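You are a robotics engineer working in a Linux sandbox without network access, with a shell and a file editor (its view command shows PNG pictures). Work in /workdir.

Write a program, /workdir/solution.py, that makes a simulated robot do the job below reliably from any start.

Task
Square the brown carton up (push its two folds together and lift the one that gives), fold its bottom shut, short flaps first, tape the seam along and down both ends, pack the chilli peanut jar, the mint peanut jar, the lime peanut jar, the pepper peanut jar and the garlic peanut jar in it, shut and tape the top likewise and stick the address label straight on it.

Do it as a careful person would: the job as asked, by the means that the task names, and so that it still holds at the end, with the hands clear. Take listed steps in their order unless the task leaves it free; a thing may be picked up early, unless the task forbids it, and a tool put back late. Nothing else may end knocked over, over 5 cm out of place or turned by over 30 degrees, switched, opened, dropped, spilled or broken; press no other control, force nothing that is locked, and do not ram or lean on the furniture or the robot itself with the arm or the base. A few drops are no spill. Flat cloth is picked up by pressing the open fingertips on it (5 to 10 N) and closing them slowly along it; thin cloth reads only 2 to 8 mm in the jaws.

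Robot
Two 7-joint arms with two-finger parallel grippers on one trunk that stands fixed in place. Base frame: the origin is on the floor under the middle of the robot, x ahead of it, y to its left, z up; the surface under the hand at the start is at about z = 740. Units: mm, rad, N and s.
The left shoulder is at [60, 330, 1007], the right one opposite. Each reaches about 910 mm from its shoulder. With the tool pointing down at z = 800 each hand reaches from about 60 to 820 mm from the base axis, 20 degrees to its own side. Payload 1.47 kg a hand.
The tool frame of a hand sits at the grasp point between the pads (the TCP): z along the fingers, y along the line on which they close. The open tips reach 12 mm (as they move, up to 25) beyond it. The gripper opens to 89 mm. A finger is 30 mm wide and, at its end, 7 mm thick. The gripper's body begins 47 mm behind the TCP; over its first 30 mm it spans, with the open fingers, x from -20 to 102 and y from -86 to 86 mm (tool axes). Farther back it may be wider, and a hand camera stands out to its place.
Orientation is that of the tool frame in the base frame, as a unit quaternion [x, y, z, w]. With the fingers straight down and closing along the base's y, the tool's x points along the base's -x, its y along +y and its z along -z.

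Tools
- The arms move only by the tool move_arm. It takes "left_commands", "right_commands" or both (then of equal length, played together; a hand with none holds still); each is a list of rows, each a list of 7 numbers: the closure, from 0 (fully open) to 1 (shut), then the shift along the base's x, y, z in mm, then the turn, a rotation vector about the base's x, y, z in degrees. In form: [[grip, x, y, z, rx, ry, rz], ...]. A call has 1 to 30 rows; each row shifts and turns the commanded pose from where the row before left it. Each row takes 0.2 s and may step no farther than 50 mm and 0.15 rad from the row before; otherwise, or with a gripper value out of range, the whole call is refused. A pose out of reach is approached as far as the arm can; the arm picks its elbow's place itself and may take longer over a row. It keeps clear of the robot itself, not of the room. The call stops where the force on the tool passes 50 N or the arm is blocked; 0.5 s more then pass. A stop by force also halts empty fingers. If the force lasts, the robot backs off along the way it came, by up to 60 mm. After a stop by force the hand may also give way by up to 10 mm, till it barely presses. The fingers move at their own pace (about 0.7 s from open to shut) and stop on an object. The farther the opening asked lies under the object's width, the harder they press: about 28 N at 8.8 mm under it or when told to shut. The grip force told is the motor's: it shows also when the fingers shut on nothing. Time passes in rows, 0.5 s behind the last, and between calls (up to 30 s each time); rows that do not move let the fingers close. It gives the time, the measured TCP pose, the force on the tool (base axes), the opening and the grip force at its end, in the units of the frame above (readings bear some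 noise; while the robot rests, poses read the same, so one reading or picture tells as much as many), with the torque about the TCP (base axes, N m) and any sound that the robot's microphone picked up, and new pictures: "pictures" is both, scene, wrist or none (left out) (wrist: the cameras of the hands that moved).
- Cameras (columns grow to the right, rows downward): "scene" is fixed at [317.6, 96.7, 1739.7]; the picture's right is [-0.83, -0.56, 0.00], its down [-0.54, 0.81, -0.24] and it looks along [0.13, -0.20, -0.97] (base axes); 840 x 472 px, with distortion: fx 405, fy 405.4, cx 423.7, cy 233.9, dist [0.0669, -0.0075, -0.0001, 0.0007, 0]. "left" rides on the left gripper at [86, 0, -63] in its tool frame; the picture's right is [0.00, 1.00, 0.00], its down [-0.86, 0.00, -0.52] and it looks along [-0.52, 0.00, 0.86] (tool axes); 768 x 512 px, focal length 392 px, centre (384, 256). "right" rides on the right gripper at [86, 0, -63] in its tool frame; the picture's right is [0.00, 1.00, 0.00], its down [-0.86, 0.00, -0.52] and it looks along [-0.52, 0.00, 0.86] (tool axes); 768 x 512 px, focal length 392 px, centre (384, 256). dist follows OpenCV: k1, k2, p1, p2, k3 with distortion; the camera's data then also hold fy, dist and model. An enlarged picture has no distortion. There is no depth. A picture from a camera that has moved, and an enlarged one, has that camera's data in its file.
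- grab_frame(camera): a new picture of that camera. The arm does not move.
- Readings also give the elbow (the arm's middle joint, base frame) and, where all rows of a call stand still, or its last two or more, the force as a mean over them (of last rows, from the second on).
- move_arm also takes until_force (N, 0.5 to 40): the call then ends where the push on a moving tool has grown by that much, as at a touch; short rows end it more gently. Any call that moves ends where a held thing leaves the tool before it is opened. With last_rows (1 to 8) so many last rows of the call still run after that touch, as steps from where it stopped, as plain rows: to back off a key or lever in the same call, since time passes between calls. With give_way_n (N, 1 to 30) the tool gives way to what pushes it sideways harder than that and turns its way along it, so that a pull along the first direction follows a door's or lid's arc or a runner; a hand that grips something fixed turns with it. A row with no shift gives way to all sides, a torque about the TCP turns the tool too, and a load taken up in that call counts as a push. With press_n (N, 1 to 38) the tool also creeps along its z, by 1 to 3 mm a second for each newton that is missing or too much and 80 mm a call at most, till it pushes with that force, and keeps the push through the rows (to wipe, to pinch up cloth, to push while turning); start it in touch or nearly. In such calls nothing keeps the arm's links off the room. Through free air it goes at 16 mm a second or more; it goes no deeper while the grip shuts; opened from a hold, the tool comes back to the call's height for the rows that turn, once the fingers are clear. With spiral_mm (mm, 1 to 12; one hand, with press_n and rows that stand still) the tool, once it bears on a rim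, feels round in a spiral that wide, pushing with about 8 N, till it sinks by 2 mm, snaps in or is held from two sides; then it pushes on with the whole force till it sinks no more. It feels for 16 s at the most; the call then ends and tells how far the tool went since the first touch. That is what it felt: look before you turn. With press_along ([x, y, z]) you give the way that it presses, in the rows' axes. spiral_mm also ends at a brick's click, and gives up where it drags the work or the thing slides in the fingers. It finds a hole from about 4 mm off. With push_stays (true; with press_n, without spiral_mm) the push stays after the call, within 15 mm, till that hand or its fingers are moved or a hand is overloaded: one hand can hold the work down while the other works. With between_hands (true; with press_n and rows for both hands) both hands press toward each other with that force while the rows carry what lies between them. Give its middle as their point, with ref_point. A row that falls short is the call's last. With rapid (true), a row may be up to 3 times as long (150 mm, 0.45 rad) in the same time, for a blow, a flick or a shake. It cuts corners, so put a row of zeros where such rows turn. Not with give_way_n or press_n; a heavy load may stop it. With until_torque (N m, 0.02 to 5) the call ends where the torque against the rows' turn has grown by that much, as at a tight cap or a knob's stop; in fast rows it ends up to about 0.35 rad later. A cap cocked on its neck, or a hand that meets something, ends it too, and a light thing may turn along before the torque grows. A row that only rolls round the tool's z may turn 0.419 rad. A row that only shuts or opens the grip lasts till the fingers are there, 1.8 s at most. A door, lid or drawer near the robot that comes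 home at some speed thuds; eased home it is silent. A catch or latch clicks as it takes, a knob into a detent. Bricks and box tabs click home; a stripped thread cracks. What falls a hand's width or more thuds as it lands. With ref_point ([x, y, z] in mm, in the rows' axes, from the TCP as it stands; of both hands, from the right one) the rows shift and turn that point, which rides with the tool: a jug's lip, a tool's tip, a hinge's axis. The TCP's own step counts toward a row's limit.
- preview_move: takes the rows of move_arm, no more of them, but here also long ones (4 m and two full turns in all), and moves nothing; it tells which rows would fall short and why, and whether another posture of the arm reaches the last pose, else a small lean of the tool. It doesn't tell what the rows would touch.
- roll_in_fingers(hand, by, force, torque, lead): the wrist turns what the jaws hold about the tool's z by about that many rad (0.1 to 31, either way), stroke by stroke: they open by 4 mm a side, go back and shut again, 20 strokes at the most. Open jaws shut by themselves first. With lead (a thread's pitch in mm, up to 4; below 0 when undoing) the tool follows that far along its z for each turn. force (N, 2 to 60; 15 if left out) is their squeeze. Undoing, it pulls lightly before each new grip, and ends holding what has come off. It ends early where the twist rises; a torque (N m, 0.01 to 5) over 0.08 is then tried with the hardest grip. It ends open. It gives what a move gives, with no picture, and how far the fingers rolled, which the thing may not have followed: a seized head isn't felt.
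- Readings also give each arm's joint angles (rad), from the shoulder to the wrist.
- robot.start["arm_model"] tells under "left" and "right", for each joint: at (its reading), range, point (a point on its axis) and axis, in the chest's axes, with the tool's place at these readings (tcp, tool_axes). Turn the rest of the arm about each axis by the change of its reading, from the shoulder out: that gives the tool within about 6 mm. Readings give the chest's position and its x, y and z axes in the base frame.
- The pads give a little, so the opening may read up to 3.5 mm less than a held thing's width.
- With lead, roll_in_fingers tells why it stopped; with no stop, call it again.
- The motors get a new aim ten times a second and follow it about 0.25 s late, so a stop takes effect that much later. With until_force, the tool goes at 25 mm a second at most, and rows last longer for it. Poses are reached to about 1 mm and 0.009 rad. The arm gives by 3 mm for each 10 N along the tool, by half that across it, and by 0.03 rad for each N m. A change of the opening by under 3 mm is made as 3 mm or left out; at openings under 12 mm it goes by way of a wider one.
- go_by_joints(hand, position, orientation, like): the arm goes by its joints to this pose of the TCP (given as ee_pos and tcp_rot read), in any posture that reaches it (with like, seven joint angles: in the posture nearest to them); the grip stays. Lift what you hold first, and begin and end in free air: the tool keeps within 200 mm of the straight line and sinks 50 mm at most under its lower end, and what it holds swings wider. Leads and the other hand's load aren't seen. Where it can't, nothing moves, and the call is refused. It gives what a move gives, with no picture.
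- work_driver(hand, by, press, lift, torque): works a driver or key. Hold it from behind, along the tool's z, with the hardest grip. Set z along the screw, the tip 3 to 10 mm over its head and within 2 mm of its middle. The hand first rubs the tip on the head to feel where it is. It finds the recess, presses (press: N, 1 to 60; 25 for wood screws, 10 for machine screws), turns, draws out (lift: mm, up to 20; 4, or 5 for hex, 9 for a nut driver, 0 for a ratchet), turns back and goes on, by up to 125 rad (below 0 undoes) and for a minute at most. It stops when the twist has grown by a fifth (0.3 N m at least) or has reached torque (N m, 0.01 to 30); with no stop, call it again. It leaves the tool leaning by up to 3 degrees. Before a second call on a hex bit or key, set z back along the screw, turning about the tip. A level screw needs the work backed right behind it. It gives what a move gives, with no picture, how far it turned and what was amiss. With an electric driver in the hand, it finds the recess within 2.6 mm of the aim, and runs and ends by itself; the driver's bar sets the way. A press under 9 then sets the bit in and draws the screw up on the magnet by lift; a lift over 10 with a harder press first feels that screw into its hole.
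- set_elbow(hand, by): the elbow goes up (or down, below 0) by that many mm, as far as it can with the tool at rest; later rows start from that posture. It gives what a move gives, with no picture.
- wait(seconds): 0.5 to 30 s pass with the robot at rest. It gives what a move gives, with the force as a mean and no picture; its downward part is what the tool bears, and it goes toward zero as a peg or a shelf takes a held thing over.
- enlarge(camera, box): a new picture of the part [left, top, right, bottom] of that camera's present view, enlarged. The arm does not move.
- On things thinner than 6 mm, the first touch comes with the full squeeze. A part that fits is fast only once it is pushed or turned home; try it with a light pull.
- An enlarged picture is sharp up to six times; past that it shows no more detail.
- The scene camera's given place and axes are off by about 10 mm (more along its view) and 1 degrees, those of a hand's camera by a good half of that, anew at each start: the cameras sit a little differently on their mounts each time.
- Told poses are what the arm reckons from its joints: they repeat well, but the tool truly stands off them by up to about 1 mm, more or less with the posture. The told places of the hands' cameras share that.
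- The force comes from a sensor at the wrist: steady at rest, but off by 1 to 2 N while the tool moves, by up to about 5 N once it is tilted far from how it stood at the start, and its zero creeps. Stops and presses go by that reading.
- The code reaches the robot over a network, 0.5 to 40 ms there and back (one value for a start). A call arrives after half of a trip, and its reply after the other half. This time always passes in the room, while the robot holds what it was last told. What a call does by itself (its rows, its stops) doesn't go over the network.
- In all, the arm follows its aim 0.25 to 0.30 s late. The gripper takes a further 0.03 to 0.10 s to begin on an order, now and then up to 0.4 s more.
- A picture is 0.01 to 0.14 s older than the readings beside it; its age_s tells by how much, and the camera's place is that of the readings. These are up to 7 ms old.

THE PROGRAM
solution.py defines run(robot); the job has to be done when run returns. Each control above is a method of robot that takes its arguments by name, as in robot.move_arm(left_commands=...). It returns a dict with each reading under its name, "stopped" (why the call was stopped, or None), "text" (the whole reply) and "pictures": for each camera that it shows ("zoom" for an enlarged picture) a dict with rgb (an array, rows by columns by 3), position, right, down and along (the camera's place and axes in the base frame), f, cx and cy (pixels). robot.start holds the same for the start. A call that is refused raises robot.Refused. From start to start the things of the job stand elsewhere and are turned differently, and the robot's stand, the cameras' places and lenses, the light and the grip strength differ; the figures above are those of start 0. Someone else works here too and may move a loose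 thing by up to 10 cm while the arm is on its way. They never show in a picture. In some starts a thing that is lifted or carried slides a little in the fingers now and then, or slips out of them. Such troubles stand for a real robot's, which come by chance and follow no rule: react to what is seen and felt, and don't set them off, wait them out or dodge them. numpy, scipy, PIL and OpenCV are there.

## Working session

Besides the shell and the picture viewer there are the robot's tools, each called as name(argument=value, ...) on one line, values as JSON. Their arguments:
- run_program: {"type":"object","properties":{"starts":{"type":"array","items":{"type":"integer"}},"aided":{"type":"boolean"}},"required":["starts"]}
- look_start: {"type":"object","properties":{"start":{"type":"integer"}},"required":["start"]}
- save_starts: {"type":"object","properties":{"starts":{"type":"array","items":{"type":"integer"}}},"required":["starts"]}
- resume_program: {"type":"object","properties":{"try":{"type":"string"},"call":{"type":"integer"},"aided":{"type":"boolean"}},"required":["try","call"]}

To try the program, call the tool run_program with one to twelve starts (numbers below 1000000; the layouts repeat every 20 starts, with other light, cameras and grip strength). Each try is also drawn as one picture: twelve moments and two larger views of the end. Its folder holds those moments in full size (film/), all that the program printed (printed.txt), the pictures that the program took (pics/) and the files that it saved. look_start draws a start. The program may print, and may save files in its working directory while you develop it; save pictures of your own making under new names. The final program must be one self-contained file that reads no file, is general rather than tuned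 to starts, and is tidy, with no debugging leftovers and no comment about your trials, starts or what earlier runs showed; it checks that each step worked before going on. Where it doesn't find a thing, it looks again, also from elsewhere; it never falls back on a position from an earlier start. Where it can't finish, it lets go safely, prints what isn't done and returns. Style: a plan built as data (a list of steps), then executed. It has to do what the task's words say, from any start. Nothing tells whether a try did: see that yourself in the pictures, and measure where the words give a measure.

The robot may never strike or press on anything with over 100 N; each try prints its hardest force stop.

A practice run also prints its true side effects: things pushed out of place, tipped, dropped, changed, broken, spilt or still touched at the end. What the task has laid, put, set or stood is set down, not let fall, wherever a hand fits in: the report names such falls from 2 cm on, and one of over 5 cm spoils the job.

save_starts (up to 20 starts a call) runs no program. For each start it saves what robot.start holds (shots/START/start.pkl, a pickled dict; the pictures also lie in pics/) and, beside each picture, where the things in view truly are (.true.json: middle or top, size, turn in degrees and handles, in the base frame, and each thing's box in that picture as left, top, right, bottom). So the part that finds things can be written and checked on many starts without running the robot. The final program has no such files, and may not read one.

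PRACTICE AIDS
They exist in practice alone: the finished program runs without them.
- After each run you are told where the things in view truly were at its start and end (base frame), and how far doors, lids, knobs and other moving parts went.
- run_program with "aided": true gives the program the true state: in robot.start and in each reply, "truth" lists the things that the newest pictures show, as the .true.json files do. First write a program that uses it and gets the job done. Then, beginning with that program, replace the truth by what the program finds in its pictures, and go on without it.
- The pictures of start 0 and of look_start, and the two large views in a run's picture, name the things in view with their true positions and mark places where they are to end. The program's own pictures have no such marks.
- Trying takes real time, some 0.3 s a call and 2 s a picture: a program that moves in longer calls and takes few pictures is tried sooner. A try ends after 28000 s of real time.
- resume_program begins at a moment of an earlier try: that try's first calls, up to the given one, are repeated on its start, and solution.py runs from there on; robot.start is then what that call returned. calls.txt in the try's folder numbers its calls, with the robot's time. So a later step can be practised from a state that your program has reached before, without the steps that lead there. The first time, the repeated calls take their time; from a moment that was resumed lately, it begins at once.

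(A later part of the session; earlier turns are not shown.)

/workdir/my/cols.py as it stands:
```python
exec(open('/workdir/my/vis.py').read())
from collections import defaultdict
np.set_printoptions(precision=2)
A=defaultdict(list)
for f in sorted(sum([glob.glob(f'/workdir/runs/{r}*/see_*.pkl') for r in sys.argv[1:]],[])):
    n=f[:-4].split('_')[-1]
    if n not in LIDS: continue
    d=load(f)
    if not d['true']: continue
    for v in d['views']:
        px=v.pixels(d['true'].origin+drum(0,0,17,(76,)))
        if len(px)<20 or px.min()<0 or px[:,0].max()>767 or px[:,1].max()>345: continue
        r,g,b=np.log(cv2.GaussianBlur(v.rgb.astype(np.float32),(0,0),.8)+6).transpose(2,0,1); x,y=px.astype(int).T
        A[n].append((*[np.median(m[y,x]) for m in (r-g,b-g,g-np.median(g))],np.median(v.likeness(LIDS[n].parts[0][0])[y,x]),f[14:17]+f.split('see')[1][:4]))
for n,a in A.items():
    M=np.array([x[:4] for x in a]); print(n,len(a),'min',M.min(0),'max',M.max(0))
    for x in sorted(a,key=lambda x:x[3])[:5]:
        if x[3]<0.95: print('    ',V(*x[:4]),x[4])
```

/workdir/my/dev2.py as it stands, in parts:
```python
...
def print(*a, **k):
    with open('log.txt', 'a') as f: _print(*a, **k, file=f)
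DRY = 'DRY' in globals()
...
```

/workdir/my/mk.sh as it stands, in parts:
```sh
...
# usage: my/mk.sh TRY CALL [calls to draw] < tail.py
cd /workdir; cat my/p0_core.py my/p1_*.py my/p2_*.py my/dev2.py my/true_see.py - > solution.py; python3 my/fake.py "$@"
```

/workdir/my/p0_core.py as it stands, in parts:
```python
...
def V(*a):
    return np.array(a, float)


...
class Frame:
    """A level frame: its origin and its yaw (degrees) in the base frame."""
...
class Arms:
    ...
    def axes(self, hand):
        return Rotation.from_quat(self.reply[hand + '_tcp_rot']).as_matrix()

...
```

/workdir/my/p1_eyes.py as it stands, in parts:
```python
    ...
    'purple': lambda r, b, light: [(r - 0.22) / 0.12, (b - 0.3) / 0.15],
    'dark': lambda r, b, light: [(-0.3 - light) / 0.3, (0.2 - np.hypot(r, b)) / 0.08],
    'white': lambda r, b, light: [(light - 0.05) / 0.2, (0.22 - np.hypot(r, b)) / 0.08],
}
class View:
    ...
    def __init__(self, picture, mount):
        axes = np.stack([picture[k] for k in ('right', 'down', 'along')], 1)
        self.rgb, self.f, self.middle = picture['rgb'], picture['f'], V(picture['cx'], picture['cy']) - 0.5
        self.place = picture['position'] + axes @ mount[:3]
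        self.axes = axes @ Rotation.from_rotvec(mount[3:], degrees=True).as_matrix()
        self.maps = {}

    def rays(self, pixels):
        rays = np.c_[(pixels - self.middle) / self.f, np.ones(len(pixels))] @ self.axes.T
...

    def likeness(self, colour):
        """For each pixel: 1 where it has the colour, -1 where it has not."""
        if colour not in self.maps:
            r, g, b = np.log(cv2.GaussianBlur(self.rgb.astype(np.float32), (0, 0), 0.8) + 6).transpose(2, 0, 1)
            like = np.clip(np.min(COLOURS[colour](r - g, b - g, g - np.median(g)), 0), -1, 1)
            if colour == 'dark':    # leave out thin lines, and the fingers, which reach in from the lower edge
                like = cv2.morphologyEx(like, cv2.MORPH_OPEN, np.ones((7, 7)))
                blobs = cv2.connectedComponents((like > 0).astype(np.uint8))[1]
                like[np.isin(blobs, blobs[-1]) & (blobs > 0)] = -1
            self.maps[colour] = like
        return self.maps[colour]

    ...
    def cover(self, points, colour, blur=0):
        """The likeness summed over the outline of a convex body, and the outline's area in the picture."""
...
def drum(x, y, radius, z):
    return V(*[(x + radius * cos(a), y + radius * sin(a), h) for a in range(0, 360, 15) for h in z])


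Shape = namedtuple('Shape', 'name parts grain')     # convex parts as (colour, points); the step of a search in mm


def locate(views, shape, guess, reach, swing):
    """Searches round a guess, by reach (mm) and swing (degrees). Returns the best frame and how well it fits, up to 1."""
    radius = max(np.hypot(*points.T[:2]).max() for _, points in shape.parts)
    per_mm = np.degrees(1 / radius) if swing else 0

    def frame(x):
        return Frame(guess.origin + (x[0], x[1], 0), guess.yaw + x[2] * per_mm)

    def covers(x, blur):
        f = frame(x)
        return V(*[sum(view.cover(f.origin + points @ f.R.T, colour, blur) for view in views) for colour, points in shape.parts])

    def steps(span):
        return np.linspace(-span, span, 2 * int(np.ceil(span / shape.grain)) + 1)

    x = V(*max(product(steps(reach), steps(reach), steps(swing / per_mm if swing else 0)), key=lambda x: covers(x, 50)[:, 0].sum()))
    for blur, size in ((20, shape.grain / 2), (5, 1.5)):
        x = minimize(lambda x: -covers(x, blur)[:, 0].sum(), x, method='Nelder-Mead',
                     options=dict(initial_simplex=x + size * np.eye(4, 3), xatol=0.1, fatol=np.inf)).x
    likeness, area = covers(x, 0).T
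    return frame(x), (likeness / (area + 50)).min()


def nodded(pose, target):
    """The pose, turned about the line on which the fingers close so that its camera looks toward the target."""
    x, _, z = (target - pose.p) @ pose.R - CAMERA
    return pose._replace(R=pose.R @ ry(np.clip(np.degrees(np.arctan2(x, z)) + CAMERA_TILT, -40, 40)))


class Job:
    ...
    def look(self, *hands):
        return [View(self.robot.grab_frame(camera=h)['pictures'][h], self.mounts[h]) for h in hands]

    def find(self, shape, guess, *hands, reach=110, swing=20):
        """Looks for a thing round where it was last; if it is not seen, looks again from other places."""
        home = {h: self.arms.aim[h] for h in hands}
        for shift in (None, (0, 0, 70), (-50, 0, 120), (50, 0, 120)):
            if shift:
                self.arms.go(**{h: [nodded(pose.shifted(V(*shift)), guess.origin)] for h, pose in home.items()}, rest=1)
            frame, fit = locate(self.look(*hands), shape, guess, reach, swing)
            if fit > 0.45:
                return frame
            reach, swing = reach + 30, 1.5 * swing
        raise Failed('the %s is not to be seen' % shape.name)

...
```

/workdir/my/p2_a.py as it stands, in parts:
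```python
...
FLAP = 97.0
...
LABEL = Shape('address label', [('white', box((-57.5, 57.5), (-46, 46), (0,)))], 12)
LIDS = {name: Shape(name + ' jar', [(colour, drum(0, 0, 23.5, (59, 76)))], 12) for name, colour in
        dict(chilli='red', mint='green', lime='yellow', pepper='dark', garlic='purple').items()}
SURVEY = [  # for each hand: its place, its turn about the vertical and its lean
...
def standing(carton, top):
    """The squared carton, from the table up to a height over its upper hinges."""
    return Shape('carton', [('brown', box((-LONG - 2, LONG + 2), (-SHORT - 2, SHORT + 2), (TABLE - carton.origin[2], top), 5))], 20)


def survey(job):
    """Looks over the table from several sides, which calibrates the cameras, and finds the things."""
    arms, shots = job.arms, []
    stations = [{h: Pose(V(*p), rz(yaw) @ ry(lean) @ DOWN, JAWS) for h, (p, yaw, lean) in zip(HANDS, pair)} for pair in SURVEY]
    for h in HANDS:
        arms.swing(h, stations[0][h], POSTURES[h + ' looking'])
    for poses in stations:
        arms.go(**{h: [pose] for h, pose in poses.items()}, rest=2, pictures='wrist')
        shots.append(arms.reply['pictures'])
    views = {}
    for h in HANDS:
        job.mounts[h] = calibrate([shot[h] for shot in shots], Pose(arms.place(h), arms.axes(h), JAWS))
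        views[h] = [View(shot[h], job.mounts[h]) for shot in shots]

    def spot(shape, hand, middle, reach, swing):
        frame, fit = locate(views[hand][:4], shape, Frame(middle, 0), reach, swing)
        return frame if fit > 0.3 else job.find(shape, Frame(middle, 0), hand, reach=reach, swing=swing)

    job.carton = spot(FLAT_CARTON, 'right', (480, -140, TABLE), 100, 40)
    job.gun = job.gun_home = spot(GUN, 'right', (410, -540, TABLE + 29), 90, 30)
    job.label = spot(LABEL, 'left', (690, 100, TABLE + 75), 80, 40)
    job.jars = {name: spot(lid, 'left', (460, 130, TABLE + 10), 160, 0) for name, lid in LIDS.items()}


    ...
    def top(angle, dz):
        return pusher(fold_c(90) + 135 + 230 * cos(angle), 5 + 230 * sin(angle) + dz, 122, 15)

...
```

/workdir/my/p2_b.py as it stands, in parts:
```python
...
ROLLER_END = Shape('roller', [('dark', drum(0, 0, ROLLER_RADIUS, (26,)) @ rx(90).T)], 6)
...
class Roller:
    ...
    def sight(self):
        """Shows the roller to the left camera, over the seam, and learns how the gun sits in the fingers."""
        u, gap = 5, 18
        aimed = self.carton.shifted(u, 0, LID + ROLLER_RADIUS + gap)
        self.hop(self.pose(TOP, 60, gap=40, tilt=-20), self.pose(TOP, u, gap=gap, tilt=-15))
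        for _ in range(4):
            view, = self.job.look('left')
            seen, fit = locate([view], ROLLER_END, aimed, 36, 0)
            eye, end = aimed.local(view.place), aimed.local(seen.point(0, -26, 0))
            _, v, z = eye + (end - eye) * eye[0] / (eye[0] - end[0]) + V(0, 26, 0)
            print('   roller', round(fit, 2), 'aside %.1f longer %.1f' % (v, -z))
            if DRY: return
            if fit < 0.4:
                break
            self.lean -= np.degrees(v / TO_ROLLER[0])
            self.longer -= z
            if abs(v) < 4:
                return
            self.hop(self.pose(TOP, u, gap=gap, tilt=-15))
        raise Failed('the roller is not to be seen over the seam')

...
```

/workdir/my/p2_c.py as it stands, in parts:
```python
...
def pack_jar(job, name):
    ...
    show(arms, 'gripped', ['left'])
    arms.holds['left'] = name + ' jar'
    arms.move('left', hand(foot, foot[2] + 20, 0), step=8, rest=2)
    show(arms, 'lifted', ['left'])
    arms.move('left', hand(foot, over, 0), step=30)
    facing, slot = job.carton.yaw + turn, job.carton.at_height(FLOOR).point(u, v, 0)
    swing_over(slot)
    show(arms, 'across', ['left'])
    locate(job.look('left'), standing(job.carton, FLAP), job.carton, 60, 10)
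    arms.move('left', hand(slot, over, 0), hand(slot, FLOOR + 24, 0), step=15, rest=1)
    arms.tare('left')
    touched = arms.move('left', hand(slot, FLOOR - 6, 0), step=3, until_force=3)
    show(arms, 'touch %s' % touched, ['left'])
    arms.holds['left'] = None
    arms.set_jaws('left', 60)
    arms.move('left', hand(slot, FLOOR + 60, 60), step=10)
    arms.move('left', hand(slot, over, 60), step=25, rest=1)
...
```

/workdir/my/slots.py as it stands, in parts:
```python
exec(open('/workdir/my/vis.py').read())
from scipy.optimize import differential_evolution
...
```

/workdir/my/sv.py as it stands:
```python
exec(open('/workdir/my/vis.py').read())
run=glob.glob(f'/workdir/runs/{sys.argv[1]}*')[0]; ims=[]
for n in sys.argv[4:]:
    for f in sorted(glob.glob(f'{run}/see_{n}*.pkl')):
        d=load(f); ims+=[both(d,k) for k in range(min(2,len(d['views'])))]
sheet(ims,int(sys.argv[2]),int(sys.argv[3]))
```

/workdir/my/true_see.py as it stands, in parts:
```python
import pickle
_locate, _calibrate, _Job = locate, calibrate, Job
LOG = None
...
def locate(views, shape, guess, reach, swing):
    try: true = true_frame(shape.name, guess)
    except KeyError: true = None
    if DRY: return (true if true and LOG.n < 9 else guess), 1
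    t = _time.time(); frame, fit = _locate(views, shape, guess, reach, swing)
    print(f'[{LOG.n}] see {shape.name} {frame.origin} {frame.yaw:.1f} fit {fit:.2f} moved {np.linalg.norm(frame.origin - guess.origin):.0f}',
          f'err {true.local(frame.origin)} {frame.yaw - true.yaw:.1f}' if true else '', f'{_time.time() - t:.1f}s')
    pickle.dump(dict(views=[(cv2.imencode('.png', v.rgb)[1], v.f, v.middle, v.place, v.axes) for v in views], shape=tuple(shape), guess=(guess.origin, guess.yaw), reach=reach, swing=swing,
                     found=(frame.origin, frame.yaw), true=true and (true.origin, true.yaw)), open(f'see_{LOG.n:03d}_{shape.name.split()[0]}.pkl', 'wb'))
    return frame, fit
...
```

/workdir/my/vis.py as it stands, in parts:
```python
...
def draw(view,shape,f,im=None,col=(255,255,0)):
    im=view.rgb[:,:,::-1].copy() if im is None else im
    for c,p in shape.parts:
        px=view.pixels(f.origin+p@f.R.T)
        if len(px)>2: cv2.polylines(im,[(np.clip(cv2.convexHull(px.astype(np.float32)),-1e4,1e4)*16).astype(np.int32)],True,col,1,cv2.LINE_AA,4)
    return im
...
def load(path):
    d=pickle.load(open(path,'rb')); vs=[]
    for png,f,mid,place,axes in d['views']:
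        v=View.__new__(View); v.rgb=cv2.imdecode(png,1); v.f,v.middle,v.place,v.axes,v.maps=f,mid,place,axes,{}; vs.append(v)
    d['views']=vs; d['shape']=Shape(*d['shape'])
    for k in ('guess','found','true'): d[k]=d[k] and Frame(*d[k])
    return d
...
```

```bash
cd /workdir; python3 my/sv.py 063 3 512 060 062 066 006 042 012; python3 my/cols.py 063
```

```text
chilli 2 min [ 1.08 -0.2  -1.07  1.  ] max [ 1.16 -0.18 -0.86  1.  ]
mint 1 min [-0.37 -0.53  0.05  1.  ] max [-0.37 -0.53  0.05  1.  ]
lime 2 min [ 0.19 -1.36  0.26  1.  ] max [ 0.29 -1.23  0.35  1.  ]
pepper 4 min [ 0.04 -0.03 -0.4  -0.39] max [ 0.05 -0.02 -0.19  0.28]
     [ 0.04 -0.02 -0.19 -0.39] 063_060
     [ 0.04 -0.03 -0.27 -0.15] 063_062
     [ 0.04 -0.03 -0.38  0.26] 063_066
     [ 0.05 -0.03 -0.4   0.28] 063_064
```

View /workdir/my/a.png

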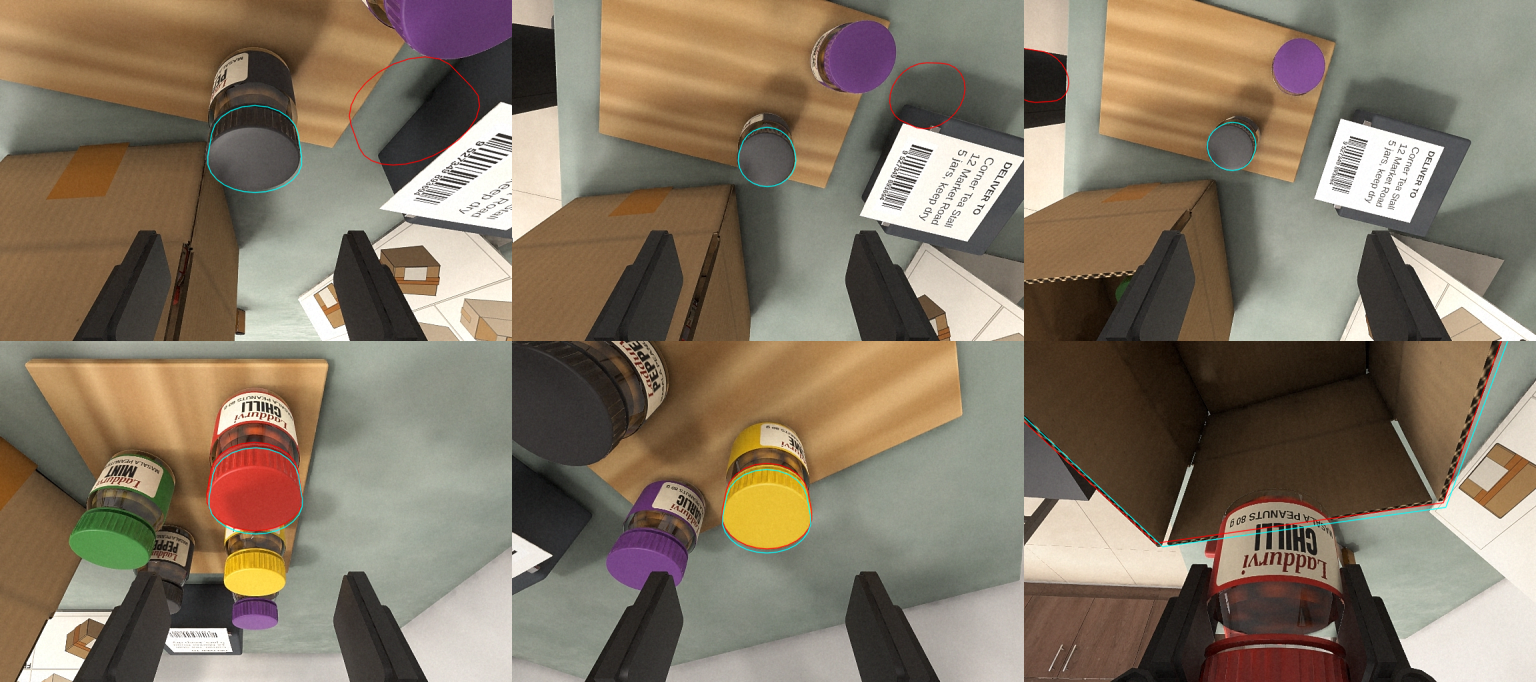

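```bash
cd /workdir; python3 - <<'E'
s=open('my/p1_eyes.py').read()
a=s.index("Shape = namedtuple('Shape'"); b=s.index("def nodded")
s=s[:a]+'''class Shape(namedtuple('Shape', 'name parts grain')):
    """A thing made of convex parts (colour, points); grain is the step of a search for it, in mm."""

    def locate(self, views, guess, reach, swing):
        """Searches round a guess, by reach (mm) and swing (degrees). Returns the best frame and its fit, up to 1."""
        radius = max(np.hypot(*points.T[:2]).max() for _, points in self.parts)
        per_mm = np.degrees(1 / radius) if swing else 0

        def frame(x):
            return Frame(guess.origin + (x[0], x[1], 0), guess.yaw + x[2] * per_mm)

        def covers(x, blur):
            f = frame(x)
            return V(*[sum(view.cover(f.origin + points @ f.R.T, colour, blur) for view in views)
                       for colour, points in self.parts])

        def steps(span):
            return np.linspace(-span, span, 2 * int(np.ceil(span / self.grain)) + 1)

        grid = product(steps(reach), steps(reach), steps(swing / per_mm if swing else 0))
        x = V(*max(grid, key=lambda x: covers(x, 50)[:, 0].sum()))
        for blur, size in ((20, self.grain / 2), (5, 1.5)):
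            x = minimize(lambda x: -covers(x, blur)[:, 0].sum(), x, method='Nelder-Mead',
                         options=dict(initial_simplex=x + size * np.eye(4, 3), xatol=0.1, fatol=np.inf)).x
        likeness, area = covers(x, 0).T
        return frame(x), (likeness / (area + 50)).min()


class Disc(namedtuple('Disc', 'name colour radius height')):
    """A thing known by its round, level top."""

    def locate(self, views, guess, reach, swing):
        """Searches a plan view for a ring of edges round the colour. Returns the best frame and its fit, up to 1."""
        y, x = np.mgrid[-30:31, -30:31]
        ring = np.exp(-(np.hypot(x, y) - self.radius) ** 2 / 1.5)
        ring = ring * np.exp(2j * np.arctan2(y, x)) / ring.sum()
        inside = np.hypot(x, y) < self.radius - 3
        corner, size = guess.origin + (-reach - 30, -reach - 30, self.height), int(2 * reach + 61)
        fits = []
        for view in views:
            plan = view.plan(view.logs, corner, size)
            slope = cv2.Sobel(plan, -1, 1, 0) + 1j * cv2.Sobel(plan, -1, 0, 1)
            edges = (slope ** 2).sum(2) / ((np.abs(slope) ** 2).sum(2) + 0.15)
            roundness = cv2.filter2D(edges.real, -1, ring.real) + cv2.filter2D(edges.imag, -1, ring.imag)
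            colour = cv2.filter2D(view.plan(view.likeness(self.colour), corner, size), -1, inside / inside.sum())
            fits.append(roundness * np.clip(colour + 0.4, 0, 1))
        fit = np.mean(np.sort(fits, 0)[-2:], 0)[30:-30, 30:-30]
        row, column = np.unravel_index(fit.argmax(), fit.shape)
        return Frame(guess.origin + (column - reach, row - reach, 0), guess.yaw), fit.max()


'''+s[b:]
s=s.replace('''        self.maps = {}

''','''        self.logs, self.maps = np.log(cv2.GaussianBlur(self.rgb.astype(np.float32), (0, 0), 0.8) + 6), {}

''')
s=s.replace("r, g, b = np.log(cv2.GaussianBlur(self.rgb.astype(np.float32), (0, 0), 0.8) + 6).transpose(2, 0, 1)","r, g, b = self.logs.transpose(2, 0, 1)")
s=s.replace('''    def likeness(self, colour):''','''    def plan(self, image, corner, size):
        """A level square of an image as seen from above, a pixel for each mm."""
        lens = V((self.f, 0, self.middle[0]), (0, self.f, self.middle[1]), (0, 0, 1))
        warp = lens @ self.axes.T @ np.c_[np.eye(3, 2), corner - self.place]
        return cv2.warpPerspective(image, warp, (size, size), flags=cv2.WARP_INVERSE_MAP | cv2.INTER_LINEAR,
                                   borderMode=cv2.BORDER_REPLICATE)

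    def likeness(self, colour):''')
s=s.replace("    'white':","    'grey': lambda r, b, light: [(0.25 - light) / 0.2, (0.24 - np.hypot(r, b)) / 0.08],\n    'white':")
s=s.replace("locate(self.look(*hands), shape, guess, reach, swing)","shape.locate(self.look(*hands), guess, reach, swing)")
s=s.replace("            reach, swing = reach + 30, 1.5 * swing\n","")
s=s.replace("(-0.3 - light) / 0.3, (0.2","(-0.4 - light) / 0.3, (0.2")
open('my/p1_eyes.py','w').write(s)
s=open('my/p2_a.py').read()
s=s.replace("""LIDS = {name: Shape(name + ' jar', [(colour, drum(0, 0, 23.5, (59, 76)))], 12) for name, colour in
        dict(chilli='red', mint='green', lime='yellow', pepper='dark', garlic='purple').items()}""","""LIDS = {name: Disc(name + ' jar', colour, 23.3, 76) for name, colour in
        dict(chilli='red', mint='green', lime='yellow', pepper='grey', garlic='purple').items()}""")
s=s.replace("locate(views[hand][:4], shape, Frame(middle, 0), reach, swing)","shape.locate(views[hand][:4], Frame(middle, 0), reach, swing)")
open('my/p2_a.py','w').write(s)
s=open('my/p2_b.py').read()
s=s.replace("locate([view], ROLLER_END, aimed, 36, 0)","ROLLER_END.locate([view], aimed, 36, 0)")
open('my/p2_b.py','w').write(s)
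s=open('my/p2_c.py').read()
s=s.replace("locate(job.look('left'), standing(job.carton, FLAP), job.carton, 60, 10)","standing(job.carton, FLAP).locate(job.look('left'), job.carton, 60, 10)")
open('my/p2_c.py','w').write(s)
s=open('my/true_see.py').read()
s=s.replace("_locate, _calibrate, _Job = locate, calibrate, Job","_Job = Job; _loc = {Shape: Shape.locate, Disc: Disc.locate}")
s=s.replace("def locate(views, shape, guess, reach, swing):","def locate(shape, views, guess, reach, swing):").replace("_locate(views, shape, guess, reach, swing)","_loc[type(shape)](shape, views, guess, reach, swing)")
s=s.replace("if DRY:\n    calibrate","Shape.locate = Disc.locate = locate\nif DRY:\n    calibrate")
open('my/true_see.py','w').write(s)
s=open('my/vis.py').read()
s=s.replace("f,mid,place,axes,{}; vs.append(v)","f,mid,place,axes,{}; v.logs=np.log(cv2.GaussianBlur(v.rgb.astype(np.float32),(0,0),.8)+6); vs.append(v)")
s=s.replace("d['shape']=Shape(*d['shape'])","d['shape']=(Shape if len(d['shape'])==3 else Disc)(*d['shape'])")
s=s.replace("for c,p in shape.parts:","for c,p in shape.parts if isinstance(shape,Shape) else [(0,drum(0,0,shape.radius,(shape.height,)))]:")
open('my/vis.py','w').write(s)
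E
cat > my/lids.py <<'E'
exec(open('/workdir/my/vis.py').read())
from collections import defaultdict
np.set_printoptions(precision=2)
A=defaultdict(list)
for f in sorted(sum([glob.glob(f'/workdir/runs/{r}*/see_*.pkl') for r in sys.argv[1:]],[])):
    n=f[:-4].split('_')[-1]
    if n not in LIDS: continue
    d=load(f)
    if not d['true']: continue
    S=LIDS[n]; t=time.time(); g=Frame(d['true'].origin+(20,-30,0),0); fr,q=S.locate(d['views'],g,110,0); e=(fr.origin-d['true'].origin)[:2]
    other=max(S.locate(d['views'],Frame(d['true'].origin+(a,b,0),0),60,0)[1] for a in(-75,0,75) for b in(-75,0,75) if a or b)
    A[n].append(f"{f[14:17]+f.split('see')[1][:4]} {q:.2f}/{other:.2f} {e[0]:.0f},{e[1]:.0f}")
for n,a in A.items(): print(n,' | '.join(a))
E
python3 my/lids.py 058 059 060 061 063
```

```text
chilli 058_005 0.87/0.21 1,-3 | 059_005 0.87/0.19 0,-2 | 059_005 0.88/0.21 1,0 | 060_062 0.74/0.27 -1,1 | 060_073 0.71/0.36 -2,0 | 061_005 0.78/0.20 1,1 | 061_016 0.68/0.32 -1,-1 | 063_006 0.67/0.36 -3,0 | 063_019 0.69/0.23 -1,-1
garlic 058_005 0.80/0.30 -2,-2 | 059_005 0.81/0.29 -1,-2 | 059_005 0.81/0.29 0,0
lime 058_005 0.87/0.30 0,-2 | 059_005 0.87/0.29 0,-2 | 059_005 0.88/0.25 0,0 | 061_033 0.85/0.21 1,-2 | 063_042 0.85/0.31 -2,-3 | 063_055 0.88/0.24 -1,-1
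mint 058_005 0.83/0.21 1,-2 | 059_005 0.81/0.19 0,-1 | 059_005 0.84/0.22 1,1 | 060_076 0.81/0.25 -1,1 | 060_078 0.85/0.38 -1,0 | 060_080 0.82/0.25 -2,0 | 060_092 0.73/0.19 1,-5 | 060_094 0.76/0.10 1,-5 | 060_096 0.79/0.14 0,-5 | 060_098 0.73/0.14 1,-5 | 061_019 0.85/0.22 1,-1 | 061_030 0.76/0.19 0,-1 | 063_024 0.85/0.22 1,-1 | 063_037 0.79/0.17 0,-1
pepper 058_005 0.78/0.23 -1,-1 | 059_005 0.79/0.23 -1,-1 | 059_005 0.81/0.25 1,1 | 063_060 0.70/0.27 -2,1 | 063_062 0.67/0.25 -1,0 | 063_064 0.70/0.30 -1,-1 | 063_066 0.68/0.26 -1,-1 | 063_071 0.70/0.39 -1,0 | 063_073 0.69/0.50 -1,-1
```

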